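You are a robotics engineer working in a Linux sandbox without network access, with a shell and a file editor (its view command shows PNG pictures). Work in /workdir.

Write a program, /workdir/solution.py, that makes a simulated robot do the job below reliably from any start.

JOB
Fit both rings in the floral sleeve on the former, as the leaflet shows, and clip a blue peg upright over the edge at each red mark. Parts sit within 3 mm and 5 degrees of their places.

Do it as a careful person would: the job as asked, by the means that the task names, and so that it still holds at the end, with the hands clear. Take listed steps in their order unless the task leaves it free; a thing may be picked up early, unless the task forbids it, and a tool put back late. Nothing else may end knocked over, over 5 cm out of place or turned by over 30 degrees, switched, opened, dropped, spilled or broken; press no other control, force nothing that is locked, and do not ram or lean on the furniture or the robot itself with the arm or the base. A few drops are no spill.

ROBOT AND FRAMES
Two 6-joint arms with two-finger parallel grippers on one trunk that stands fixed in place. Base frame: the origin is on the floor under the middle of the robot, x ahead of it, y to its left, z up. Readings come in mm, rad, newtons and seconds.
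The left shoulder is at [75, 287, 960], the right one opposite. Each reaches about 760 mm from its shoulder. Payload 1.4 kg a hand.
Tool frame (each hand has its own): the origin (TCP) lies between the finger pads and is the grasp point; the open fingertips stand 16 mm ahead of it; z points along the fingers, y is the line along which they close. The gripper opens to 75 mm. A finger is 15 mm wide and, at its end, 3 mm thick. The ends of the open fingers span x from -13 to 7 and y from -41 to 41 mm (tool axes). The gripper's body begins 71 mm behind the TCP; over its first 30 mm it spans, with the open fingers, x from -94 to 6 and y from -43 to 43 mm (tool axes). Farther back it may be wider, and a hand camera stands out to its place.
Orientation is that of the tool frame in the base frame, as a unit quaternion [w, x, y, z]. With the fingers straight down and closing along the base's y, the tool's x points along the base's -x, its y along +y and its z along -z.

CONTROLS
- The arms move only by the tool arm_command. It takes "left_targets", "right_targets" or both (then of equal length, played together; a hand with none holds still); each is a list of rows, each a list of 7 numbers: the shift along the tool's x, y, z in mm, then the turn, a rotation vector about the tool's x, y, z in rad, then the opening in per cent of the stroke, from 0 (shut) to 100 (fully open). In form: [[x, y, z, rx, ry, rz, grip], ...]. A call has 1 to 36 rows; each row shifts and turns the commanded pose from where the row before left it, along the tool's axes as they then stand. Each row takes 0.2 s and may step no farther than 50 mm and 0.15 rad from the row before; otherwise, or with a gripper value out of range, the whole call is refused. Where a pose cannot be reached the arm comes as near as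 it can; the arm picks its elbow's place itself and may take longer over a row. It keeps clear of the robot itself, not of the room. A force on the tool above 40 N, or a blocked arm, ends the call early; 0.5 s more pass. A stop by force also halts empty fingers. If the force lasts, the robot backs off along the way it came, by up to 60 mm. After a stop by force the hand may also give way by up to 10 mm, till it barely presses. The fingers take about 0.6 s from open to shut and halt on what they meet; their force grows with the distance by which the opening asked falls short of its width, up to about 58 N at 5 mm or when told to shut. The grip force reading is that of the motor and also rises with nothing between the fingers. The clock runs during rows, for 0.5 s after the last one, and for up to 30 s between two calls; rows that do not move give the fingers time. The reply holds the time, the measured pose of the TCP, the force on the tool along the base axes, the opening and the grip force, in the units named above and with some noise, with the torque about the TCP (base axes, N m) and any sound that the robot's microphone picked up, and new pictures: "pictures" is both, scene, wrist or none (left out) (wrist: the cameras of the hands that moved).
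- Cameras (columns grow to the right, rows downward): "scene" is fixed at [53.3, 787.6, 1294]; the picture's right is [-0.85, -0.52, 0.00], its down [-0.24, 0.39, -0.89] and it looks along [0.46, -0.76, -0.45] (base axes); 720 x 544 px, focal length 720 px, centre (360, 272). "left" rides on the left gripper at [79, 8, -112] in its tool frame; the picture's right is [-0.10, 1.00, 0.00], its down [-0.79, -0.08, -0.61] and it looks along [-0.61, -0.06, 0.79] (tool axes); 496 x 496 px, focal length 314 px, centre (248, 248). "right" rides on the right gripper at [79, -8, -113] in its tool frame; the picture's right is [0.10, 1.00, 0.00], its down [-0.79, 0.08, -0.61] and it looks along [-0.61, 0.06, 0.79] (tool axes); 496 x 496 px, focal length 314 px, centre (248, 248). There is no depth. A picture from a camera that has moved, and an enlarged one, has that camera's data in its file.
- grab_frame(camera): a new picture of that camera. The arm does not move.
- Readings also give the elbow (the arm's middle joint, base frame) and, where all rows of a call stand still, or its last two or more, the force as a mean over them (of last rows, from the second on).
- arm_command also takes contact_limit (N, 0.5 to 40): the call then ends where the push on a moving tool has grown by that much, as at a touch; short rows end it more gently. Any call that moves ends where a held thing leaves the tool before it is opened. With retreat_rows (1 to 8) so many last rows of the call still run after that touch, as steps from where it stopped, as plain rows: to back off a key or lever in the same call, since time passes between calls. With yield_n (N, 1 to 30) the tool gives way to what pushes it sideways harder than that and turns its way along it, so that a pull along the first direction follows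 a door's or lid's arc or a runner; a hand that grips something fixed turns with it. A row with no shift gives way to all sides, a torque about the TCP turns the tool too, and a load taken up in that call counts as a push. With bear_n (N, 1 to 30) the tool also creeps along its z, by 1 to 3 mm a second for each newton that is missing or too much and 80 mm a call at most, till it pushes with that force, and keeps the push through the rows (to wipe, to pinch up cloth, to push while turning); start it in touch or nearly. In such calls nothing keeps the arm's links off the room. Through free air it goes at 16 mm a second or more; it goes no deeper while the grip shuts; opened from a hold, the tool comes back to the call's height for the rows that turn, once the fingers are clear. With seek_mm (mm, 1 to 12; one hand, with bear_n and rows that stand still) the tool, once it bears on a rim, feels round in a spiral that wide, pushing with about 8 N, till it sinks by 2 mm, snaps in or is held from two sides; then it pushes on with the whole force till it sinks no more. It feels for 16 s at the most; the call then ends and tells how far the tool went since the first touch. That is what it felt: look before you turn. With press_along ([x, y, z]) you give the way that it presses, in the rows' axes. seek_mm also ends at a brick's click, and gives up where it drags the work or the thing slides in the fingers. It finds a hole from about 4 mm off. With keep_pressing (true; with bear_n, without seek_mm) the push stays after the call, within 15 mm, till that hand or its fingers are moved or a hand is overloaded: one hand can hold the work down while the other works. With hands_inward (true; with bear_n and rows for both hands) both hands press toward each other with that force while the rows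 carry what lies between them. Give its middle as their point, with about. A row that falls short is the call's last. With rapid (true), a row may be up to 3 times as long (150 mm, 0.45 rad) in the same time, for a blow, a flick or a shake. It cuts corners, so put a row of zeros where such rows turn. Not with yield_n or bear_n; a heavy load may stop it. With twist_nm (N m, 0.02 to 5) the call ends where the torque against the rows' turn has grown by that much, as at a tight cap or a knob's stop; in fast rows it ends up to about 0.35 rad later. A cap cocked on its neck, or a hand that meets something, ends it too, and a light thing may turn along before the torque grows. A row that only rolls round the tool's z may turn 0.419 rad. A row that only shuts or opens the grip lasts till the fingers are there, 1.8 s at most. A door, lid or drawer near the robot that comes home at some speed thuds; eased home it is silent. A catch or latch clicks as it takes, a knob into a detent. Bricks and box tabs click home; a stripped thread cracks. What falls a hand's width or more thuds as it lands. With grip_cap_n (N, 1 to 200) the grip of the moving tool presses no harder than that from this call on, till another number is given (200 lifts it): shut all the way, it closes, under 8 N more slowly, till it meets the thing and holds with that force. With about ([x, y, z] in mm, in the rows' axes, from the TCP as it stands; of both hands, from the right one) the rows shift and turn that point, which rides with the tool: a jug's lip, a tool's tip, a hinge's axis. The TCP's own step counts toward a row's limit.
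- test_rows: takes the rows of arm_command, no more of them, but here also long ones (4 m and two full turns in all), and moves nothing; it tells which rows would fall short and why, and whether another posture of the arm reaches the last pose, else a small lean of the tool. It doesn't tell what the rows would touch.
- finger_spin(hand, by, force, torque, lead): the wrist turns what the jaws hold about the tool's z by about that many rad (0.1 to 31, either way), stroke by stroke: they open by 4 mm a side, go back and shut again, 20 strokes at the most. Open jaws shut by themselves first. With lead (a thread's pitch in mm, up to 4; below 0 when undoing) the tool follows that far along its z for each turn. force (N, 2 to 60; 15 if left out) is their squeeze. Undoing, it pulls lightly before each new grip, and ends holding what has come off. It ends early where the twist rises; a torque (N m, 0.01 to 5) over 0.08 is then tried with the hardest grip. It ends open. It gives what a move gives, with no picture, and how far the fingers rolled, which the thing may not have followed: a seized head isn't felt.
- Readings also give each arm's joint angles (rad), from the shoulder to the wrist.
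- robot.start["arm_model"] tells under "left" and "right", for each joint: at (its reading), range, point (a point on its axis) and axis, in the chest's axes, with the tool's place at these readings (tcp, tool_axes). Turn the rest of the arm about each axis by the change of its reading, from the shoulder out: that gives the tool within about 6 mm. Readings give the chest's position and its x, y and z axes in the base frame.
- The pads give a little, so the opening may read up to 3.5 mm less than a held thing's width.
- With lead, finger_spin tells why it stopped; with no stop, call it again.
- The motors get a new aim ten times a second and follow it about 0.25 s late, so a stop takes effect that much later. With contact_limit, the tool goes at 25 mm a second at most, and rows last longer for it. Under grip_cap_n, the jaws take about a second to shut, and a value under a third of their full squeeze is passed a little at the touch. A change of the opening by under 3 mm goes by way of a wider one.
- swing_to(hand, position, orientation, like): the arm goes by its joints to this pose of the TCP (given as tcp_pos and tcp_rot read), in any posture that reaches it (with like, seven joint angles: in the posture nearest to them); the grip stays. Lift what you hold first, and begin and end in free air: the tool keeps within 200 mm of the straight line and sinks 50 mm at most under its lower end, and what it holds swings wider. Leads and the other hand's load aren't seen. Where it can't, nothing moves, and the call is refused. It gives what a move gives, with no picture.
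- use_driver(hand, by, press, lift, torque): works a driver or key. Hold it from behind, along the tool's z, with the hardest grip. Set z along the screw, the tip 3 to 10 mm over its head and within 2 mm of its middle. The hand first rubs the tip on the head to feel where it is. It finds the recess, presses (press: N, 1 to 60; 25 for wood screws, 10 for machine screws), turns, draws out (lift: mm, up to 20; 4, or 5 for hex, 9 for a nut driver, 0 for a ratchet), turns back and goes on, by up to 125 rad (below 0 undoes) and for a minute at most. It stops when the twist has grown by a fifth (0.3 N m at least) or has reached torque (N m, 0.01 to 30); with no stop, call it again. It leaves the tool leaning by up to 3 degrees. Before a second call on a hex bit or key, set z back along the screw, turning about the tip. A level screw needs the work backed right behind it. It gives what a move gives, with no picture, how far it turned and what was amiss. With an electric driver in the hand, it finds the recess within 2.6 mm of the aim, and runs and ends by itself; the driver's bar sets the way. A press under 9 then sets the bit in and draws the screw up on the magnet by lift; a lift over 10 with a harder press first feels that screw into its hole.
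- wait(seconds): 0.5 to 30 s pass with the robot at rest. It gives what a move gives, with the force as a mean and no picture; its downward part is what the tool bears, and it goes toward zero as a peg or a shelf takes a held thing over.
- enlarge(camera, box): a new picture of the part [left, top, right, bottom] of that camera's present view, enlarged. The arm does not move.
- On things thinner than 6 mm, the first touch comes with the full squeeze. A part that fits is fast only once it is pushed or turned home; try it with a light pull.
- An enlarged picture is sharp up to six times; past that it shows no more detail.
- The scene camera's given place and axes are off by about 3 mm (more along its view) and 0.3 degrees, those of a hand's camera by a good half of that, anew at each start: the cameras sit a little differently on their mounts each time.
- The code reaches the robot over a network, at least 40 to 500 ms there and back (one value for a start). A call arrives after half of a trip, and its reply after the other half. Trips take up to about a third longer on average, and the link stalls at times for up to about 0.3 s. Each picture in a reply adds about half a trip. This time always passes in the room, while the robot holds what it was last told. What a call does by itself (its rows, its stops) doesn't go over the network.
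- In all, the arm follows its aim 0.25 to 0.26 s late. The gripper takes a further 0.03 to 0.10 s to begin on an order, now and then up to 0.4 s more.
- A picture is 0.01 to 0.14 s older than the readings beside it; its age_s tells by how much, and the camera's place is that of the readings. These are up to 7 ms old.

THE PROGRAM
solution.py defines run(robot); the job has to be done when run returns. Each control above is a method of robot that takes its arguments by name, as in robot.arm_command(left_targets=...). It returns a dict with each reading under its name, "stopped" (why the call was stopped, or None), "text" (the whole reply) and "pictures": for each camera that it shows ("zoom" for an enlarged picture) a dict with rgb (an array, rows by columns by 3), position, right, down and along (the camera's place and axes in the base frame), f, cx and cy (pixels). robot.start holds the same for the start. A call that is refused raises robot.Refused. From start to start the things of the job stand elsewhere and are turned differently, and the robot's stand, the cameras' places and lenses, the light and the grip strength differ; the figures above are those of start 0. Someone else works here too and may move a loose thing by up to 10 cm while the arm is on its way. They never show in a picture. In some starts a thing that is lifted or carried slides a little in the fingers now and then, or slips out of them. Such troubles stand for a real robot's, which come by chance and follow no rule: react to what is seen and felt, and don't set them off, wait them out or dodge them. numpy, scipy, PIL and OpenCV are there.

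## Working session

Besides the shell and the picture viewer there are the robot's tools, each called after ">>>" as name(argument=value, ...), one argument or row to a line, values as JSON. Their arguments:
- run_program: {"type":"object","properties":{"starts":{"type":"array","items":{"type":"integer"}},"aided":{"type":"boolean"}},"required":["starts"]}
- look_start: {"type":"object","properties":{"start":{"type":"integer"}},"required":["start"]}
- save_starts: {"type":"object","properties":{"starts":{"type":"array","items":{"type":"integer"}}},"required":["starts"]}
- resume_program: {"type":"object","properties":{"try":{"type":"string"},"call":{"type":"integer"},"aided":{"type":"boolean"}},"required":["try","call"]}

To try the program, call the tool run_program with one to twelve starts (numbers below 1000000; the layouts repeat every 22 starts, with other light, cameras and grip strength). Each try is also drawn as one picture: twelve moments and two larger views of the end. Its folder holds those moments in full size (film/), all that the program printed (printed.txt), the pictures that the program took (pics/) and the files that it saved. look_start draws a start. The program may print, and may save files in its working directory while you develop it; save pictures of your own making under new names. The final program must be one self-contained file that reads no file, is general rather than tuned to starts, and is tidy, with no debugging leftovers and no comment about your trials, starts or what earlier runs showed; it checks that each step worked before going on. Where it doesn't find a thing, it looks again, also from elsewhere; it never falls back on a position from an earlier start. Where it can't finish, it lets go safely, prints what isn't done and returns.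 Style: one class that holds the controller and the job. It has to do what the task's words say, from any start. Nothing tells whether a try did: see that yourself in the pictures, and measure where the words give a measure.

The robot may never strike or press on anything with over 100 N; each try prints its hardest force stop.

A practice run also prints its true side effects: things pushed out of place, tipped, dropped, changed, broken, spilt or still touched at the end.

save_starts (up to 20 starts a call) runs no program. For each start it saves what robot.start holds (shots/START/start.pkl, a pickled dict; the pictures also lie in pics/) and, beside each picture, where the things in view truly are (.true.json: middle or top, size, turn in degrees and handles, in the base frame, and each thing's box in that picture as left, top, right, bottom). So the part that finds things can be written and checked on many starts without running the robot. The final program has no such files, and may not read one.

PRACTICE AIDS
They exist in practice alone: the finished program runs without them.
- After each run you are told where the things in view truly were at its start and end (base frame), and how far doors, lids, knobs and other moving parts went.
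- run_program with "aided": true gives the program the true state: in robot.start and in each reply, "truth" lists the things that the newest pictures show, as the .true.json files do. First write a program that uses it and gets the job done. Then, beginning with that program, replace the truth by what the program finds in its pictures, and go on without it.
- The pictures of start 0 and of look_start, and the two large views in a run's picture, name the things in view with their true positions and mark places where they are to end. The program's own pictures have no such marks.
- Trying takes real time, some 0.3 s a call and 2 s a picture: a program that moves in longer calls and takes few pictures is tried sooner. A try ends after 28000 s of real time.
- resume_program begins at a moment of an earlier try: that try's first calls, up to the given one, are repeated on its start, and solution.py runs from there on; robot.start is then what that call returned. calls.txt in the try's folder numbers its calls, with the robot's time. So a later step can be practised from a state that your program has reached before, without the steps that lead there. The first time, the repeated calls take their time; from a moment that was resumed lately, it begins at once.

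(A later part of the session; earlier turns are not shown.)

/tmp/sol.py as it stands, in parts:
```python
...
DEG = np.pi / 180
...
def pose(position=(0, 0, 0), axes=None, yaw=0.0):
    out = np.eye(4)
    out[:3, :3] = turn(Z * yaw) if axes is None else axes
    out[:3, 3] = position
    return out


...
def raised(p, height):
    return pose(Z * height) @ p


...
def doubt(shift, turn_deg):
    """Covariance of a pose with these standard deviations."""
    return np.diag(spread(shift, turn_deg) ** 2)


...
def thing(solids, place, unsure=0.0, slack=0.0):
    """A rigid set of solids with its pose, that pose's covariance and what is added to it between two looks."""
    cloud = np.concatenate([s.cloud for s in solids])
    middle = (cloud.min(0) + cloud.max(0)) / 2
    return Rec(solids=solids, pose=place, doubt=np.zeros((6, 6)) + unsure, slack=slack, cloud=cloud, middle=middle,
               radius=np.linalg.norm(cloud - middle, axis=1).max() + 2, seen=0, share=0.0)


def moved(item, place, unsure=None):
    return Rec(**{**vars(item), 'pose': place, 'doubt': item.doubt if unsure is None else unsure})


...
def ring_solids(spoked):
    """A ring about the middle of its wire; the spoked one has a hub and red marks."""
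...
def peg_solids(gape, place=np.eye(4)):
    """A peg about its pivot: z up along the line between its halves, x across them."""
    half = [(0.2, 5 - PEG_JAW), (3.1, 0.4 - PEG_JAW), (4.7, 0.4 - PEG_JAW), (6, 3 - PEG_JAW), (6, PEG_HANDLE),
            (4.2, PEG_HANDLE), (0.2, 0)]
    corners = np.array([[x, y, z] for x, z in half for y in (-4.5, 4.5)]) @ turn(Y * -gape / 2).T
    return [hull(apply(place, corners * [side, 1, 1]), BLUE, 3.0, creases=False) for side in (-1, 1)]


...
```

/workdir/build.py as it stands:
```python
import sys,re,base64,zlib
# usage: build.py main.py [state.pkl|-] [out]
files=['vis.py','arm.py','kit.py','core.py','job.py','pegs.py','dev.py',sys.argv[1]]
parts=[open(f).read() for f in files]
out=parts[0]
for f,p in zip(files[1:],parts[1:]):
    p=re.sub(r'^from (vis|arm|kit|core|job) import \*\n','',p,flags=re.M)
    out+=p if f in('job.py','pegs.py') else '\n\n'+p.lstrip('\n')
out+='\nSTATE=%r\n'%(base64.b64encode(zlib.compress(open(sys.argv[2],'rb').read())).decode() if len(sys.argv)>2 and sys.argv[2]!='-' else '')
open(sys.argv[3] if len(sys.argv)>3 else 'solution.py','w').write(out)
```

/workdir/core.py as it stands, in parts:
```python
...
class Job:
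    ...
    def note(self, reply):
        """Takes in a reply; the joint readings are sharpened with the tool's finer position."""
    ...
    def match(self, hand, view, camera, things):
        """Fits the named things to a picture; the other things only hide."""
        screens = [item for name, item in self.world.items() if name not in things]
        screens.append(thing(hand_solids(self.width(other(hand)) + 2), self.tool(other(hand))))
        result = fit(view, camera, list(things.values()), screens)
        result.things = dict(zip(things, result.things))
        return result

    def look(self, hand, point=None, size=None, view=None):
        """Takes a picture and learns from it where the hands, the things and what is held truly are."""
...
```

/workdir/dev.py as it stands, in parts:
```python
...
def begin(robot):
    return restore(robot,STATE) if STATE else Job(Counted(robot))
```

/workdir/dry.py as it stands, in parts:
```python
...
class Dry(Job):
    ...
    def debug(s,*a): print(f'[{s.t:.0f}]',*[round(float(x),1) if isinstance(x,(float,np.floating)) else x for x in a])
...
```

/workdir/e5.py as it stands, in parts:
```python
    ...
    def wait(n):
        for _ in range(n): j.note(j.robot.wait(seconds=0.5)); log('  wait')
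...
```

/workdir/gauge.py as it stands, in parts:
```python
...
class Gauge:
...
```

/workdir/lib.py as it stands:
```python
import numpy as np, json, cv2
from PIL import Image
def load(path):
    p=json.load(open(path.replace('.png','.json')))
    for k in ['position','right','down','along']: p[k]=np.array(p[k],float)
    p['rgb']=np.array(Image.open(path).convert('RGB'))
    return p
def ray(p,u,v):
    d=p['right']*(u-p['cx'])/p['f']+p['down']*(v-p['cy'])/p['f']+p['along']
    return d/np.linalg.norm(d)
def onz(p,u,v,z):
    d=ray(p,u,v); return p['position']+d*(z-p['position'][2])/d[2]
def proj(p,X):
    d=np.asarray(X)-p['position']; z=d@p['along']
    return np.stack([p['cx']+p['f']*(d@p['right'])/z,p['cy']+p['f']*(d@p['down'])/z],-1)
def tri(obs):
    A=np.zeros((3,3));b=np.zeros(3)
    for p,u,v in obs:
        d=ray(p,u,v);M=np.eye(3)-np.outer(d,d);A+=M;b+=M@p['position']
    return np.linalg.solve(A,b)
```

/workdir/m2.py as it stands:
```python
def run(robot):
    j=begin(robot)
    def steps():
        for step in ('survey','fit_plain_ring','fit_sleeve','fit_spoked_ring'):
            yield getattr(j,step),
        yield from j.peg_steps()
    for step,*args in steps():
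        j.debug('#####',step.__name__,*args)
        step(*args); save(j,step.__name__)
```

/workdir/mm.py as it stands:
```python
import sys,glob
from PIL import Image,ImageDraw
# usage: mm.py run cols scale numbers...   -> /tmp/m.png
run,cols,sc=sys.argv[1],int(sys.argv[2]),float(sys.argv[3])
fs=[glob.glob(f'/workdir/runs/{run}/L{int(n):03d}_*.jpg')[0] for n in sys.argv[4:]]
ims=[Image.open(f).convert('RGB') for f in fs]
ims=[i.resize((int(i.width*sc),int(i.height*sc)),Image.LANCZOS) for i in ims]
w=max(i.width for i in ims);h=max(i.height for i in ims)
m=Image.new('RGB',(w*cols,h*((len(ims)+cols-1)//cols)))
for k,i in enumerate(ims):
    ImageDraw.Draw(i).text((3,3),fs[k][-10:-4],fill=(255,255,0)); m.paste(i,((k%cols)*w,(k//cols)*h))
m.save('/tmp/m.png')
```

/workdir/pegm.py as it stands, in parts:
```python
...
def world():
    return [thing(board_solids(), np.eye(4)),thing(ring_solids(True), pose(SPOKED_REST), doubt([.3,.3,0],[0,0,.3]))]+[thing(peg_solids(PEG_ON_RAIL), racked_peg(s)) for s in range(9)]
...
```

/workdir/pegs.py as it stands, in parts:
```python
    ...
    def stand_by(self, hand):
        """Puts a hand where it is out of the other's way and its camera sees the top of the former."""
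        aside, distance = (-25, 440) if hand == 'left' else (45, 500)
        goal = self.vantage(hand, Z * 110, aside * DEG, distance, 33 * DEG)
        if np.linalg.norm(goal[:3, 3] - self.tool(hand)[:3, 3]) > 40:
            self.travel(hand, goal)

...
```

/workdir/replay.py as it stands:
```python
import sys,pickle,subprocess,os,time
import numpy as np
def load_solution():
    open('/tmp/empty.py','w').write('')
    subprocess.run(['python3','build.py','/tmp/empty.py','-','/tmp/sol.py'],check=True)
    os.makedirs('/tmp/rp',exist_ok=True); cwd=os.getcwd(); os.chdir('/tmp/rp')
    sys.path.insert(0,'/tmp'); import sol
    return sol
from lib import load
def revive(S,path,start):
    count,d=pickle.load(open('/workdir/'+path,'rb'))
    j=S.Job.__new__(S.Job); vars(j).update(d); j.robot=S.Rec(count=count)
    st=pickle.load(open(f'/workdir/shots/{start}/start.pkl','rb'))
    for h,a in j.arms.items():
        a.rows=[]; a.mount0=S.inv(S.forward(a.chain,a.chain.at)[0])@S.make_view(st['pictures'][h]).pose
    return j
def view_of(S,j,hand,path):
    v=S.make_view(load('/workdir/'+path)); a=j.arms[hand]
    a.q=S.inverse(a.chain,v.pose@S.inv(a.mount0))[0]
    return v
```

```bash
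cd /workdir && cat creep2.py; python3 - <<'E'
import json
d=json.load(open('/workdir/shots/4/pics/000_scene.true.json')) if __import__('os').path.exists('/workdir/shots/4/pics/000_scene.true.json') else None
print(str(d)[:1500])
E
ls shots/4 shots/4/pics; grep -E 'placed|#####' runs/018_start0/log.txt | cut -c1-140 | sed -n 1,100p
```

```text
from replay import *
S=load_solution(); from sol import *
import glob,re
run,start=sys.argv[1],int(sys.argv[2])
R=f'runs/{run}'
states=sorted((int(re.search(r'state_(\d+)_',f).group(1)),f) for f in glob.glob(f'/workdir/{R}/state_*'))
log=open(f'/workdir/{R}/log.txt').read()
T={int(a):(int(b),h) for a,b,h in re.findall(r'\[(\d+) t(\d+)\]   L\d+([lr])',log)}
W={}
for a,b in re.findall(r'\[(\d+) t\d+\] (peg \w+.*|turned)',log): W[int(a)]=b
zooms=sorted(int(f[-12:-9]) for f in glob.glob(f'/workdir/{R}/pics/*_zoom.png'))
calls=[int(l.split()[0]) for l in open(f'/workdir/{R}/calls.txt') if 'enlarge' in l]; P=dict(zip(calls,zooms))
last=0; prev=None
def patch(v,cam,az,z0,z1,fo):
    a=az+np.arange(-16,16,0.25)/75; z=np.arange(z0,z1,0.25)
    pts=(75*spoke(a))[None]+Z*z[:,None,None]+fo
    px=project(v,cam,pts).astype(np.float32)
    if px.min()<0 or px.max()>495: return None
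    return cv2.remap(v.channels[...,0]+v.channels[...,1],px,None,cv2.INTER_CUBIC)
def shift(a,b):
    if a is None or b is None: return np.array([np.nan]*2)
    f=lambda x: x-cv2.GaussianBlur(x,(0,0),12)
    m=cv2.matchTemplate(f(b),f(a)[24:-24,24:-24],cv2.TM_CCOEFF_NORMED); y,x=np.unravel_index(m.argmax(),m.shape)
    if m.max()<.75 or min(x,y)==0 or max(x,y)==48: return np.array([np.nan]*2)
    s=lambda l,c,r:0.5*(r-l)/(2*c-l-r)
    return np.array([x-24+s(*m[y,x-1:x+2]),y-24+s(*m[y-1:y+2,x])])*0.25
for n,f in states:
    if 'peg' not in f and 'turn' not in f: last=n; continue
    j=revive(S,f[9:],start); print('--',f.split('/')[-1]); ref=None
    for k in [k for k in calls if last<k<=n]:
        t,h=T[k]; hand='left' if h=='l' else 'right'
        v=view_of(S,j,hand,f'{R}/pics/{P[k]:03d}_zoom.png'); cam=j.camera(hand).pose
        az=bearing(cam[:3,3]); ps=[patch(v,cam,az+d*DEG,72,108,0) for d in (-35,0,35)]
        ref=ref or ps
        print(k,t,h,*[shift(a,b).round(2) for a,b in zip(ref,ps)],W.get(k,'')[:60])
    last=n
{'time_s': 0.0, 'things': [{'name': 'plain ring', 'centre': [529.0, 285.0, 767.0], 'size': [146.0, 146.0, 3.0], 'yaw': -90.0, 'tilt': 0, 'foot_top_z': [766.0, 769.0], 'box': [263, 385, 363, 439]}, {'name': 'floral sleeve', 'centre': [634.0, 130.0, 807.0], 'size': [150.0, 150.0, 110.0], 'yaw': -90.0, 'tilt': 0, 'foot_top_z': [752.0, 862.0], 'box': [252, 284, 344, 382]}, {'name': 'spoked ring', 'centre': [629.0, -300.0, 773.0], 'size': [146.0, 146.0, 14.0], 'yaw': -90.0, 'tilt': 0, 'foot_top_z': [766.0, 780.0], 'box': [369, 258, 429, 283]}, {'name': 'blue peg', 'centre': [462.0, -196.0, 806.0], 'size': [73.0, 6.0, 9.0], 'yaw': 0.0, 'tilt': 90, 'foot_top_z': [769.0, 842.0], 'box': [453, 263, 458, 293]}, {'name': 'blue peg', 'centre': [462.0, -227.0, 806.0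], 'size': [73.0, 6.0, 9.0], 'yaw': 0.0, 'tilt': 90, 'foot_top_z': [769.0, 842.0], 'box': [457, 258, 463, 292]}, {'name': 'blue peg', 'centre': [462.0, -258.0, 806.0], 'size': [73.0, 6.0, 9.0], 'yaw': 0.0, 'tilt': 90, 'foot_top_z': [769.0, 842.0], 'box': [462, 253, 467, 286]}, {'name': 'blue peg', 'centre': [462.0, -289.0, 806.0], 'size': [73.0, 6.0, 9.0], 'yaw': 0.0, 'tilt': 90, 'foot_top_z': [769.0, 842.0]}, {'name': 'blue peg', 'centre': [462.0, -382.0, 806.0], 'size': [73.0, 6.0, 9.0], 'yaw': 0.0, 'tilt': 90, 'foot_top_z': [769.0, 842.0]}, {'name': 'blue peg', 'centre': [462.0, -413.0, 806.0], 'size': [73.0, 6.0, 9.0], 'yaw': 0.0, 'tilt': 90, 'foot_top_z': [769.0, 842.0]}, {'name': 'blue peg', 'centre': [462.0, -444.0, 806.0
shots/4:
pics
start.pkl

shots/4/pics:
000_left.json
000_left.png
000_left.true.json
000_right.json
000_right.png
000_right.true.json
000_scene.json
000_scene.png
000_scene.true.json
[0 t0] ##### survey
[12 t21] ##### fit_plain_ring
[45 t67] placed plain [-0.21 -0.18  0.9 ] 0.08 218 0.98
[45 t67] ##### fit_sleeve
[88 t122] placed sleeve [ 0.46 -1.61  0.88] 0.6 259 1.0
[88 t122] ##### fit_spoked_ring
[127 t175] placed spoked [-0.26  0.11  0.62] 0.16 301 0.71
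[127 t175] placed sleeve [-0.4   0.76  0.08] 0.81 218 0.82
[127 t175] ##### turn_former right -1 3.32
[139 t196] placed spoked [ 0.23 -0.29 -0.02] 0.17 294 0.84
[139 t196] placed sleeve [-0.28  0.48  0.17] 0.67 245 0.94
[139 t196] ##### clip_peg right 4
[163 t235] peg placed 4 [-0.01 -0.33  0.77] [-0.48 -0.59 -0.46] 0.93
[163 t235] placed spoked [ 0.22 -0.24  0.14] 0.11 303 0.84
[163 t235] placed sleeve [0.06 0.3  0.44] 0.59 231 0.92
[163 t235] ##### turn_former left -1 2.09
[173 t258] placed spoked [-0.21 -0.23  0.57] 0.1 438 0.87
[173 t258] placed sleeve [-0.31 -0.75  0.3 ] 0.26 297 0.85
[173 t258] ##### clip_peg left 5
[196 t292] peg placed 5 [ 0.06  0.4  -0.73] [-0.2  -0.12 -2.71] 0.86
[196 t292] placed spoked [-0.2  -0.18  0.32] 0.09 438 0.86
[196 t292] placed sleeve [-0.3  -1.14  0.06] 0.13 196 0.85
[196 t292] ##### clip_peg right 6
[227 t343] peg placed 6 [0.06 0.39 0.18] [-0.68 -0.54 -0.44] 0.81
[227 t343] placed spoked [ 0.19 -0.34  0.1 ] 0.38 442 0.86
[227 t343] placed sleeve [-0.52  0.22  0.71] 0.44 209 0.91
[227 t343] ##### turn_former right 0 3.32
[240 t364] placed spoked [ 0.69 -1.02 -0.32] 0.17 408 0.88
[240 t364] placed sleeve [-0.9   0.29  0.83] 0.42 256 0.94
[240 t364] ##### clip_peg right 7
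[266 t404] peg placed 7 [-0.17 -2.83  2.38] [-0.93 -0.1  -1.63] 0.9
[266 t404] placed spoked [ 0.33 -0.42 -0.05] 0.08 432 0.81
[266 t404] placed sleeve [-0.48 -0.21  0.85] 0.25 216 0.94
[282 t422] peg placed 7 [ 0.16  0.35 -1.19] [ 0.    1.05 -0.26] 0.87
[282 t422] placed spoked [ 0.32 -0.3  -0.03] 0.04 403 0.79
[282 t422] placed sleeve [-0.48 -0.48  1.01] 0.25 207 0.92
[282 t422] ##### turn_former left 0 2.09
[294 t448] placed spoked [-0.28 -0.26  0.48] 0.11 523 0.77
[294 t448] placed sleeve [-1.34 -0.86  0.88] 0.27 271 0.8
[294 t448] ##### clip_peg left 8
[316 t485] peg placed 8 [-0.18  1.4   0.89] [-1.17 -0.16 -2.73] 0.8
[316 t485] placed spoked [-0.22 -0.07  0.33] 0.22 501 0.73
[316 t485] placed sleeve [-0.3   0.05  0.34] 0.39 169 0.82
[316 t485] ##### clip_peg right 0
[344 t532] peg placed 0 [0.26 0.22 0.91] [-0.03  0.56 -0.4 ] 0.81
[344 t532] placed spoked [ 0.43 -0.35 -0.07] 0.43 484 0.8
[344 t532] placed sleeve [-1.88 -0.09  2.01] 0.72 201 0.93
[344 t532] ##### turn_former right 1 3.32
[355 t550] placed spoked [ 0.4  -0.64  0.2 ] 0.55 429 0.79
[355 t550] placed sleeve [-1.92  0.91  2.06] 0.86 247 0.9
[355 t550] ##### clip_peg right 1
[389 t605] peg placed 1 [ 1.31 -0.07 -0.7 ] [ 0.68  1.54 -1.26] 0.95
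[389 t605] placed spoked [ 0.88 -0.06  0.3 ] 0.81 508 0.75
[389 t605] placed sleeve [-1.62 -0.15  2.61] 0.83 209 0.88
[389 t605] ##### turn_former left 1 2.09
[403 t632] placed spoked [ 0.18 -0.86  0.9 ] 0.69 653 0.7
[403 t632] placed sleeve [-0.73  1.5   2.74] 0.75 223 0.87
[403 t632] ##### clip_peg left 2
[441 t688] peg placed 2 [ 0.38 -0.76  2.02] [-2.64  0.4  -2.32] 0.79
[441 t688] placed spoked [ 0.36 -0.74  0.78] 0.67 609 0.72
[441 t688] placed sleeve [-0.6   1.94  2.95] 0.34 127 0.91
[457 t707] peg placed 2 [ 1.58  1.1  -3.89] [-0.57  1.08 -2.48] 0.73
[457 t707] placed spoked [ 0.41 -0.84  0.82] 0.73 606 0.69
[457 t707] placed sleeve [-0.47  2.51  3.28] 0.51 126 0.9
[472 t725] peg placed 2 [0.52 0.92 2.16] [-0.17  0.71 -2.38] 0.78
[472 t725] placed spoked [-0.61  0.09  0.85] 0.79 599 0.69
[472 t725] placed sleeve [-1.52  3.06  3.82] 0.61 132 0.86
[472 t725] ##### clip_peg right 3
[513 t791] peg placed 3 [ 0.3  -1.96  4.08] [-0.19  0.1  -1.7 ] 0.81
[513 t791] placed spoked [-0.42  0.53  0.89] 0.53 547 0.61
[513 t791] placed sleeve [-2.28  3.85  4.94] 1.81 183 0.87
[527 t808] peg placed 3 [ 0.51 -0.73  2.55] [-0.07  0.54 -1.34] 0.77
[527 t808] placed spoked [-0.53  0.61  1.01] 0.43 546 0.62
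[527 t808] placed sleeve [-2.37  3.97  5.14] 1.92 184 0.86
[544 t828] peg placed 3 [ 0.49 -1.08  3.13] [-1.18  0.5  -0.83] 0.74
[544 t828] placed spoked [-0.7  0.2  0.6] 0.12 558 0.53
[544 t828] placed sleeve [-1.19  4.21  5.44] 2.21 181 0.72
```

```bash
cd /workdir && cat > e8.py <<'E'
def run(robot):
    j=begin(robot)
    j.stand_by('right')
    g=Gauge(j,'left')
    def tr():
        r=j.readings.get('truth') or []
        r=r['things'] if isinstance(r,dict) else r
        j.debug('TRUTH',[(t['name'][:3],t['centre'][2]) for t in r if t['centre'][2]>800])
    for k in range(7):
        j.world['sleeve'].doubt=doubt([1,1,2],[1,1,0])
        g(f'w{k}'); tr()
        if k<6: j.note(j.robot.wait(seconds=30))
E
cat gauge.py e8.py > /tmp/e8.py; python3 build.py /tmp/e8.py runs/018_start0/state_344_clip_peg.pkl
```

```text
(no output)
```

>>> resume_program(
  try="018_start0",
  call=344,
  aided=true,
)

```text
start 0: the program ran to its end; ended at 724 s after 14 calls; force stops 0; side effects: none; picture: runs/023_start0/film.png
truly, at the start (base frame, mm): plain ring middle [529.0, 385.0, 767.0], turned -90.0 degrees; floral sleeve middle [634.0, 230.0, 807.0], turned -90.0 degrees; spoked ring middle [629.0, -200.0, 773.0], turned -90.0 degrees; blue peg middle [462.0, -96.0, 806.0], turned 0.0 degrees; blue peg middle [462.0, -127.0, 806.0], turned 0.0 degrees; blue peg middle [462.0, -158.0, 806.0], turned 0.0 degrees; blue peg middle [462.0, -189.0, 806.0], turned 0.0 degrees; blue peg middle [462.0, -220.0, 806.0], turned 0.0 degrees; blue peg middle [462.0, -251.0, 806.0], turned 0.0 degrees; blue peg middle [462.0, -282.0, 806.0], turned 0.0 degrees; blue peg middle [462.0, -313.0, 806.0], turned 0.0 degrees; blue peg middle [462.0, -344.0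, 806.0], turned 0.0 degrees; blue peg lever middle [454.0, -344.0, 803.0], turned to 9.7 degrees (shut 0.0, open 15.0); blue peg lever middle [454.0, -313.0, 803.0], turned to 9.7 degrees (shut 0.0, open 15.0); blue peg lever middle [454.0, -282.0, 803.0], turned to 9.7 degrees (shut 0.0, open 15.0); blue peg lever middle [454.0, -251.0, 803.0], turned to 9.7 degrees (shut 0.0, open 15.0)
truly, at the end (base frame, mm): floral sleeve middle [634.0, 41.0, 831.0], turned -13.0 degrees; spoked ring middle [635.0, 41.0, 888.0], turned 29.0 degrees; blue peg middle [708.0, 15.0, 902.0], turned 68.0 degrees; blue peg middle [622.0, 118.0, 910.0], turned 10.0 degrees; blue peg middle [462.0, -158.0, 808.0], turned 0.0 degrees; blue peg middle [462.0, -189.0, 808.0], turned 0.0 degrees; blue peg middle [462.0, -220.0, 808.0], turned 0.0 degrees; blue peg middle [575.0, 92.0, 908.0], turned 129.0 degrees; blue peg middle [674.0, 109.0, 900.0], turned 152.0 degrees; blue peg middle [708.0, 67.0, 906.0], turned 114.0 degrees; blue peg middle [675.0, -26.0, 908.0], turned -141.0 degrees; blue peg lever middle [580.0, 86.0, 905.0], turned to 11.0 degrees (shut 0.0, open 15.0); blue peg lever middle [623.0, 111.0, 907.0], turned to 9.3 degrees (shut 0.0, open 15.0); blue peg lever middle [454.0, -220.0, 805.0], turned to 9.0 degrees (shut 0.0, open 15.0); blue peg lever middle [454.0, -189.0, 805.0], turned to 9.0 degrees (shut 0.0, open 15.0); blue peg lever middle [669.0, 102.0, 898.0], turned to 12.6 degrees (shut 0.0, open 15.0)
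truly, parts that move: blue peg lever turns from 0 (shut) to 15 (open) degrees: 9.7 at the start, 9.7 to 15 on the way, 15 at the end; blue peg lever turns from 0 (shut) to 15 (open) degrees: 9.7 at the start, 9.7 to 9.7 on the way, 9.7 at the end; blue peg lever turns from 0 (shut) to 15 (open) degrees: 9.7 at the start, 9.7 to 9.7 on the way, 9.7 at the end; blue peg lever turns from 0 (shut) to 15 (open) degrees: 9.7 at the start, 9.7 to 9.7 on the way, 9.7 at the end; blue peg lever turns from 0 (shut) to 15 (open) degrees: 9.3 at the start, 9.3 to 9.3 on the way, 9.3 at the end; blue peg lever turns from 0 (shut) to 15 (open) degrees: 9.3 at the start, 9.3 to 9.3 on the way, 9.3 at the end; blue peg lever turns from 0 (shut) to 15 (open) degrees: 9.3 at the start, 9.3 to 9.3 on the way, 9.3 at the end; blue peg lever turns from 0 (shut) to 15 (open) degrees: 9.3 at the start, 9.3 to 9.3 on the way, 9.3 at the end
```

```bash
cd /workdir && grep -E 'GAUGE|TRUTH' runs/023_start0/log.txt | cut -c1-220
```

```text
[346 t530] GAUGE w0                     [0. 0.] [-0. -0.] [0.01 0.  ] ring [1.9 0.8 0.1] [-0.6 -0.1] sleeve [-0.7  1.9  2.7] [ 0.6 -0.3]
[346 t530] TRUTH [('flo', 831.0), ('spo', 888.0), ('blu', 902.0), ('blu', 910.0), ('blu', 808.0), ('blu', 808.0), ('blu', 808.0), ('blu', 908.0), ('blu', 900.0), ('blu', 906.0), ('blu', 908.0), ('blu', 905.0), ('blu', 90
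[348 t562] GAUGE w1                     [-0.05 -0.09] [-0.12 -0.07] [-0.23  0.05] ring [1.9 0.7 0.1] [-0.6 -0.1] sleeve [-0.8  1.9  2.8] [ 0.7 -0.3]
[348 t562] TRUTH [('flo', 831.0), ('spo', 888.0), ('blu', 902.0), ('blu', 910.0), ('blu', 808.0), ('blu', 808.0), ('blu', 808.0), ('blu', 908.0), ('blu', 900.0), ('blu', 906.0), ('blu', 908.0), ('blu', 905.0), ('blu', 90
[350 t594] GAUGE w2                     [-0.2  -0.51] [-0.2  -0.36] [-0.4  -0.15] ring [1.9 0.7 0.1] [-0.6 -0.1] sleeve [-0.8  1.9  2.8] [ 0.6 -0.3]
[350 t594] TRUTH [('flo', 831.0), ('spo', 888.0), ('blu', 902.0), ('blu', 910.0), ('blu', 808.0), ('blu', 808.0), ('blu', 808.0), ('blu', 908.0), ('blu', 900.0), ('blu', 906.0), ('blu', 908.0), ('blu', 905.0), ('blu', 90
[352 t627] GAUGE w3                     [-0.38 -1.  ] [-0.35 -0.69] [-0.55 -0.43] ring [1.9 0.7 0.1] [-0.6 -0.1] sleeve [-0.7  1.8  2.7] [ 0.6 -0.3]
[352 t627] TRUTH [('flo', 831.0), ('spo', 888.0), ('blu', 902.0), ('blu', 910.0), ('blu', 808.0), ('blu', 808.0), ('blu', 808.0), ('blu', 908.0), ('blu', 900.0), ('blu', 906.0), ('blu', 908.0), ('blu', 905.0), ('blu', 90
[354 t659] GAUGE w4                     [-0.49 -1.36] [-0.44 -1.  ] [-0.78 -0.62] ring [1.9 0.7 0.2] [-0.6 -0.1] sleeve [-0.7  1.8  2.7] [ 0.7 -0.3]
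[354 t659] TRUTH [('flo', 831.0), ('spo', 888.0), ('blu', 902.0), ('blu', 910.0), ('blu', 808.0), ('blu', 808.0), ('blu', 808.0), ('blu', 908.0), ('blu', 900.0), ('blu', 906.0), ('blu', 908.0), ('blu', 905.0), ('blu', 90
[356 t691] GAUGE w5                     [-0.75 -1.74] [-0.53 -1.24] [-0.94 -0.74] ring [1.9 0.8 0.1] [-0.6 -0.1] sleeve [-0.7  1.9  2.7] [ 0.6 -0.3]
[356 t691] TRUTH [('flo', 831.0), ('spo', 888.0), ('blu', 902.0), ('blu', 910.0), ('blu', 808.0), ('blu', 808.0), ('blu', 808.0), ('blu', 908.0), ('blu', 900.0), ('blu', 906.0), ('blu', 908.0), ('blu', 905.0), ('blu', 90
[358 t723] GAUGE w6                     [-0.95 -2.08] [-0.7  -1.48] [-1.16 -0.84] ring [1.8 0.8 0.2] [-0.6 -0.1] sleeve [-0.8  1.8  2.7] [ 0.7 -0.2]
[358 t723] TRUTH [('flo', 831.0), ('spo', 888.0), ('blu', 902.0), ('blu', 910.0), ('blu', 808.0), ('blu', 808.0), ('blu', 808.0), ('blu', 908.0), ('blu', 900.0), ('blu', 906.0), ('blu', 908.0), ('blu', 905.0), ('blu', 90
```

```bash
cd /workdir && cat replay.py; cat > pegz.py <<'E'
from replay import *
S=load_solution(); from sol import *
import glob,re
run,start=sys.argv[1],int(sys.argv[2])
R=f'runs/{run}'
states=sorted((int(re.search(r'state_(\d+)_',f).group(1)),f) for f in glob.glob(f'/workdir/{R}/state_*'))
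log=open(f'/workdir/{R}/log.txt').read()
T={int(a):(int(b),h) for a,b,h in re.findall(r'\[(\d+) t(\d+)\]   L\d+([lr])',log)}
zooms=sorted(int(f[-12:-9]) for f in glob.glob(f'/workdir/{R}/pics/*_zoom.png'))
calls=[int(l.split()[0]) for l in open(f'/workdir/{R}/calls.txt') if 'enlarge' in l]; P=dict(zip(calls,zooms))
for n,f in states:
    if 'peg' not in f and 'turn' not in f: continue
    j=revive(S,f[9:],start)
    k=max(c for c in calls if c<=n); t,h=T[k]; hand='left' if h=='l' else 'right'
    v=view_of(S,j,hand,f'{R}/pics/{P[k]:03d}_zoom.png')
    ring=j.world['spoked']; j.world['spoked']=thing(ring_solids(True),ring.pose,doubt(.5,.5))
    for m,p in j.clipped.items(): j.world[100+m]=thing(peg_solids(11*DEG),ring.pose@p,doubt(0.3,0.3))
    res=j.look(hand,view=v); cam=res.camera
    out=[]
    for m in j.clipped:
        it=j.world[100+m]; best=None
        for dz in (-6,-3,0,3):
            r=j.match(hand,v,cam,{100+m:moved(it,raised(it.pose,dz),doubt([1,1,1.5],2))})
            if best is None or r.score>best.score: best=r
        p=best.things[100+m]; j.world[100+m]=p
        out.append(f'{m}:{p.pose[2,3]-157:+.1f}({p.seen}/{p.share:.2f})')
    print(n,f.split('_',3)[-1][:-4],h,P[k],' '.join(out))
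E
python3 build.py m2.py - ; python3 pegz.py 018_start0 0
```

```text
import sys,pickle,subprocess,os,time
import numpy as np
def load_solution():
    open('/tmp/empty.py','w').write('')
    subprocess.run(['python3','build.py','/tmp/empty.py','-','/tmp/sol.py'],check=True)
    os.makedirs('/tmp/rp',exist_ok=True); cwd=os.getcwd(); os.chdir('/tmp/rp')
    sys.path.insert(0,'/tmp'); import sol
    return sol
from lib import load
def revive(S,path,start):
    count,d=pickle.load(open('/workdir/'+path,'rb'))
    j=S.Job.__new__(S.Job); vars(j).update(d); j.robot=S.Rec(count=count)
    st=pickle.load(open(f'/workdir/shots/{start}/start.pkl','rb'))
    for h,a in j.arms.items():
        a.rows=[]; a.mount0=S.inv(S.forward(a.chain,a.chain.at)[0])@S.make_view(st['pictures'][h]).pose
    return j
def view_of(S,j,hand,path):
    v=S.make_view(load('/workdir/'+path)); a=j.arms[hand]
    a.q=S.inverse(a.chain,v.pose@S.inv(a.mount0))[0]
    return v
139 turn_former l 165 
163 clip_peg l 192 4:+0.6(75/0.97)
173 turn_former r 204 4:+2.0(73/0.88)
196 clip_peg r 229 4:+1.4(72/0.82) 5:-0.8(47/0.89)
227 clip_peg l 263 4:+2.2(96/0.83) 5:-1.2(57/0.95) 6:-0.3(73/0.85)
240 turn_former l 277 4:-0.1(46/0.91) 5:-0.3(69/0.93) 6:-1.7(39/0.92)
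282 clip_peg l 321 4:+0.7(46/0.91) 5:-0.3(70/0.93) 6:+0.1(39/0.90) 7:-3.7(74/0.93)
294 turn_former r 334 4:+2.1(42/0.90) 5:+1.0(36/0.92) 6:-0.4(52/0.69) 7:-4.6(69/0.96)
316 clip_peg r 358 4:+2.7(41/1.00) 5:-6.4(0/0.00) 6:+0.1(53/0.77) 7:-3.4(71/0.90) 8:-1.1(48/0.90)
344 clip_peg l 387 4:-5.1(0/0.00) 5:-3.5(31/0.97) 6:+1.7(40/0.95) 7:-3.0(84/0.83) 8:+2.1(51/0.94) 0:+0.0(70/0.84)
355 turn_former l 399 4:-5.3(0/0.00) 5:-6.5(0/0.00) 6:+1.7(40/0.93) 7:-3.2(44/1.00) 8:+1.2(70/0.96) 0:+1.0(37/0.89)
389 clip_peg l 435 4:+5.3(36/0.86) 5:+3.7(18/0.94) 6:+2.7(30/0.90) 7:-1.9(44/0.95) 8:+2.4(72/0.81) 0:+0.9(39/0.95) 1:-0.7(74/0.95)
403 turn_former r 450 4:+5.0(80/0.88) 5:+2.3(55/0.96) 6:+3.8(66/0.85) 7:+0.0(43/0.84) 8:+4.2(38/0.87) 0:-5.8(50/0.72) 1:-0.5(75/0.93)
472 clip_peg r 521 4:+6.0(79/0.87) 5:+3.8(47/0.89) 6:+3.9(62/0.84) 7:+0.1(43/0.81) 8:-0.8(14/0.86) 0:+2.0(54/0.76) 1:+0.4(76/0.82) 2:-4.3(40/0.80)
544 clip_peg l 596 4:+7.6(39/0.90) 5:-2.3(37/0.78) 6:+6.3(24/0.79) 7:-6.4(0/0.00) 8:-5.6(29/0.90) 0:+5.8(43/0.77) 1:+5.6(85/0.78) 2:+3.3(49/0.98) 3:+1.8(68/0.81)
```

```bash
cd /workdir && ls runs/023_start0/pics | head -20; python3 - <<'E'
import json,glob
for f in sorted(glob.glob('/workdir/runs/023_start0/pics/*.true.json'))[-1:]:
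    for t in json.load(open(f))['things']: print(t)
E
ls runs/023_start0/film; python3 mm.py 023_start0 1 2 7
```

```text
390_zoom.json
390_zoom.png
393_zoom.json
393_zoom.png
396_zoom.json
396_zoom.png
399_zoom.json
399_zoom.png
402_zoom.json
402_zoom.png
404_zoom.json
404_zoom.png
407_zoom.json
407_zoom.png
409_zoom.json
409_zoom.png
00_191s.png
01_214s.png
02_240s.png
03_272s.png
04_303s.png
05_336s.png
06_397s.png
07_450s.png
08_503s.png
09_562s.png
10_627s.png
11_724s.png
```

View /tmp/m.png

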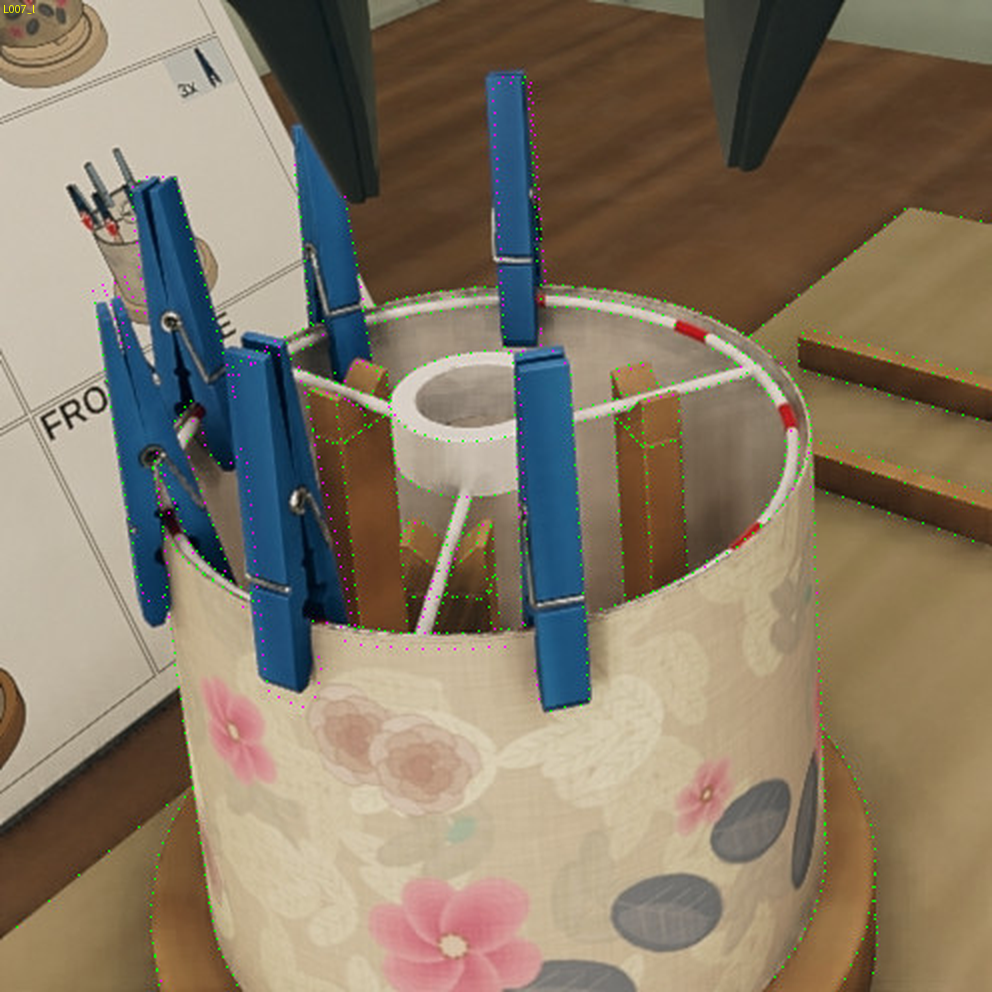

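```bash
cd /workdir && awk -F'[][ ]' '$2>=262 && $2<=316' runs/018_start0/log.txt | cut -c1-190
```

```text
[262 t401]    settled 2 [ 0.7  3.  -4.9] [ 1.  -0.4  0.9]
[265 t404]   L97r sc0.69 [ 0.4 -0.4  0.9][ 0.1 -0.1  0. ] board:72/0.99 former:60/0.73 sleeve:54/0.83 spoked:315/0.85 6:89/0.93
[266 t404]   L98l sc0.70 [ 0.3  0.4 -0. ][0. 0. 0.] board:78/1.00 former:202/0.89 sleeve:216/0.94 spoked:432/0.81 6:77/0.90
[266 t404] peg placed 7 [-0.17 -2.83  2.38] [-0.93 -0.1  -1.63] 0.9
[266 t404] placed spoked [ 0.33 -0.42 -0.05] 0.08 432 0.81
[266 t404] placed sleeve [-0.48 -0.21  0.85] 0.25 216 0.94
[268 t407]   L99r sc0.69 [-0.1 -0.4 -0.9][-0.1  0.1  0.1] board:85/0.96 former:116/0.83 sleeve:74/0.89 spoked:368/0.88 6:80/0.82
[271 t412]    settled 2 [ 0.6 -1.1  0.1] [ 0.7  0.2 -0. ]
[272 t413] grip 6.5 57.8
[273 t413]   L100l sc0.68 [ 0.1  0.3 -0. ][0.  0.  0.1] board:28/1.00 former:195/0.90 sleeve:182/0.92 spoked:354/0.81
[273 t413]   L100l sc0.68 [-1.9 -0.1 -0.5][ 0.5  1.2 -0.7] load:56/0.84
[273 t413] peg seat [ 0.66 -1.35  2.03] [-0.32 -1.56 -2.28]
[275 t416]    settled 2 [-0.9 -2.   3.2] [-0.6  0.2  0.4]
[276 t416]   L101l sc0.69 [0.1 0.3 0.1][0.  0.  0.1] board:22/1.00 former:194/0.92 sleeve:185/0.89 spoked:348/0.82
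[276 t416]   L101l sc0.77 [-0.3  0.3  0.1][ 0.  -0.  -0.2] load:54/0.96
[276 t416] peg seat [ 1.6   2.06 -3.01] [ 0.59 -0.17 -0.73]
[278 t420]    settled 2 [-0.3 -1.   1.9] [0.1 0.2 0.3]
[281 t422]   L102r sc0.66 [-0.5  0.7 -1.8][-0.   0.2  0.1] board:85/0.95 former:80/0.85 sleeve:67/0.85 spoked:347/0.84 6:94/0.78
[282 t422]   L103l sc0.69 [ 0.3  0.1 -0.1][-0.  0.  0.] board:77/1.00 former:185/0.91 sleeve:207/0.92 spoked:403/0.79 6:75/0.87
[282 t422] peg placed 7 [ 0.16  0.35 -1.19] [ 0.    1.05 -0.26] 0.87
[282 t422] placed spoked [ 0.32 -0.3  -0.03] 0.04 403 0.79
[282 t422] placed sleeve [-0.48 -0.48  1.01] 0.25 207 0.92
[282 t422] === saved clip_peg
[282 t422] ##### turn_former left 0 2.09
[283 t429] turn left 0 -170.5 120.0 44.0
[285 t433]   L104l sc0.67 [ 0.4 -0.2  1.2][-0.1 -0.1  0.1] board:46/0.93 former:197/0.85 sleeve:183/0.88 spoked:356/0.79
[286 t435]    settled 1 [ 0.7 -0.4 -0.5] [-0.1 -0.1  0. ]
[289 t439]    settled 2 [-0.2 -0.2 -0.4] [-0.2  0.   0.2]
[290 t440] grip 17.9
[294 t448]   L105r sc0.63 [-0.4  0.1 -0.2][ 0.  -0.1 -0.1] board:138/0.96 former:327/0.91 sleeve:270/0.72 spoked:525/0.77
[294 t448]   L106r sc0.58 [-0.6  0.5 -0.7][ 0.  -0.2 -0. ] board:138/0.94 former:328/0.67 sleeve:269/0.76 spoked:526/0.75
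[294 t448]   L107r sc0.45 [-0.5  0.  -0.6][ 0.  -0.1 -0.1] board:138/0.95 former:312/0.64 sleeve:281/0.73 spoked:548/0.42
[294 t448]   L108r sc0.51 [-0.6 -0.2 -0.3][ 0.  -0.1 -0.1] board:137/0.96 former:280/0.62 sleeve:282/0.77 spoked:556/0.58
[294 t448]   L109r sc0.53 [-0.5 -0.1 -0.4][ 0.  -0.1 -0.1] board:137/0.97 former:281/0.67 sleeve:281/0.79 spoked:548/0.59
[294 t448]   L110r sc0.47 [-0.7 -0.1 -0.4][ 0.  -0.2 -0.1] board:136/0.96 former:266/0.70 sleeve:285/0.79 spoked:550/0.39
[294 t448]   L111r sc0.52 [-0.7 -0.1 -0.5][ 0.  -0.2 -0.1] board:132/0.95 former:264/0.73 sleeve:283/0.80 spoked:518/0.52
[294 t448]   L112r sc0.66 [-0.4 -0.2  0. ][ 0.  -0.1 -0.1] board:139/0.95 former:324/0.90 sleeve:271/0.80 spoked:523/0.77
[294 t448] turned former [ 0.97  0.95 -0.  ] 119.62 119.74
[294 t448] placed spoked [-0.28 -0.26  0.48] 0.11 523 0.77
[294 t448] placed sleeve [-1.34 -0.86  0.88] 0.27 271 0.8
[294 t448] === saved turn_former
[294 t448] ##### clip_peg left 8
[294 t448] fetch left 1 44.0 -85.0
[296 t458]   L113l sc0.76 [-1.4 -1.3  0.6][-0.1  0.  -0.1] board:208/0.94
[298 t461]    settled 1 [-0.7 -0.5 -1.2] [ 0.5  0.3 -0.2]
[299 t462] grip 5.4 57.4
[302 t469]   L114l sc0.64 [-0.6 -0.9 -0.7][ 0.1  0.2 -0. ] board:25/1.00 former:132/0.72 sleeve:67/0.79 spoked:433/0.81
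[302 t469]   L114l sc0.57 [2.2 0.8 1. ][ 0.1 -2.7  0.7] load:58/0.72
[303 t469]   L115r sc0.64 [-0.3 -0.4  0.4][ 0.  -0.1 -0. ] board:44/1.00 former:220/0.89 sleeve:173/0.80 spoked:505/0.77
[303 t469]   L115r sc0.67 [-1.  -0.1  1.2][-0.3  1.9 -2.4] load:53/0.91
[305 t474]    settled 1 [ 0.  -0.2  0.6] [ 0.3 -0.2 -0.2]
[306 t474]   L116l sc0.65 [0.2 0.2 0.8][ 0.  -0.2  0.1] board:25/1.00 former:135/0.89 sleeve:77/0.88 spoked:432/0.81
[306 t474]   L116l sc0.55 [ 0.2 -0.1  0.1][-0.2 -0.   0.1] load:62/0.69
[307 t474]   L117r sc0.64 [-0.4 -0.3  0.2][0.  0.1 0. ] board:49/0.94 former:220/0.89 sleeve:174/0.80 spoked:502/0.78
[307 t474]   L117r sc0.71 [0.1 0.1 0.6][ 0.   0.  -0.7] load:51/0.92
[307 t474] peg error [ 0.04 -0.21  0.81] [-0.31  0.42 -0.4 ]
[309 t478]   L118r sc0.64 [-0.2 -0.2  0.2][-0.  0.  0.] board:49/0.94 former:221/0.88 sleeve:174/0.89 spoked:501/0.77
[309 t478]   L118r sc0.72 [-0.2 -0.  -0.3][ 0.  -0.  -0.5] load:37/0.89
[309 t478] peg seat [ 1.89  1.52 -1.38] [-0.12  0.18 -0.85]
[311 t481]    settled 2 [-0.3 -0.4 -0.6] [ 0.9 -0.1  0.4]
[312 t481]   L119r sc0.65 [-0.1 -0.2  0.2][-0.  0.  0.] board:49/0.94 former:221/0.88 sleeve:173/0.89 spoked:501/0.77
[312 t481]   L119r sc0.69 [ 0.  -0.1 -0.2][ 0.  -0.1 -0.3] load:42/0.86
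[312 t481] peg seat [0.49 0.39 0.44] [-0.94  0.14 -0.67]
[315 t485]   L120l sc0.65 [-0.3 -0.2  0.4][ 0.1  0.  -0. ] board:26/1.00 former:125/0.82 sleeve:60/0.87 spoked:444/0.80 1:95/0.93
[316 t485]   L121r sc0.62 [ 0.1 -0.1  0. ][ 0.   0.1 -0. ] board:43/1.00 former:220/0.85 sleeve:169/0.82 spoked:501/0.73 1:51/0.80
[316 t485] peg placed 8 [-0.18  1.4   0.89] [-1.17 -0.16 -2.73] 0.8
[316 t485] placed spoked [-0.22 -0.07  0.33] 0.22 501 0.73
[316 t485] placed sleeve [-0.3   0.05  0.34] 0.39 169 0.82
[316 t485] === saved clip_peg
[316 t485] ##### clip_peg right 0
```

```bash
cd /workdir && python3 mm.py 018_start0 2 1.5 102 103 120 121
```

```text
(no output)
```

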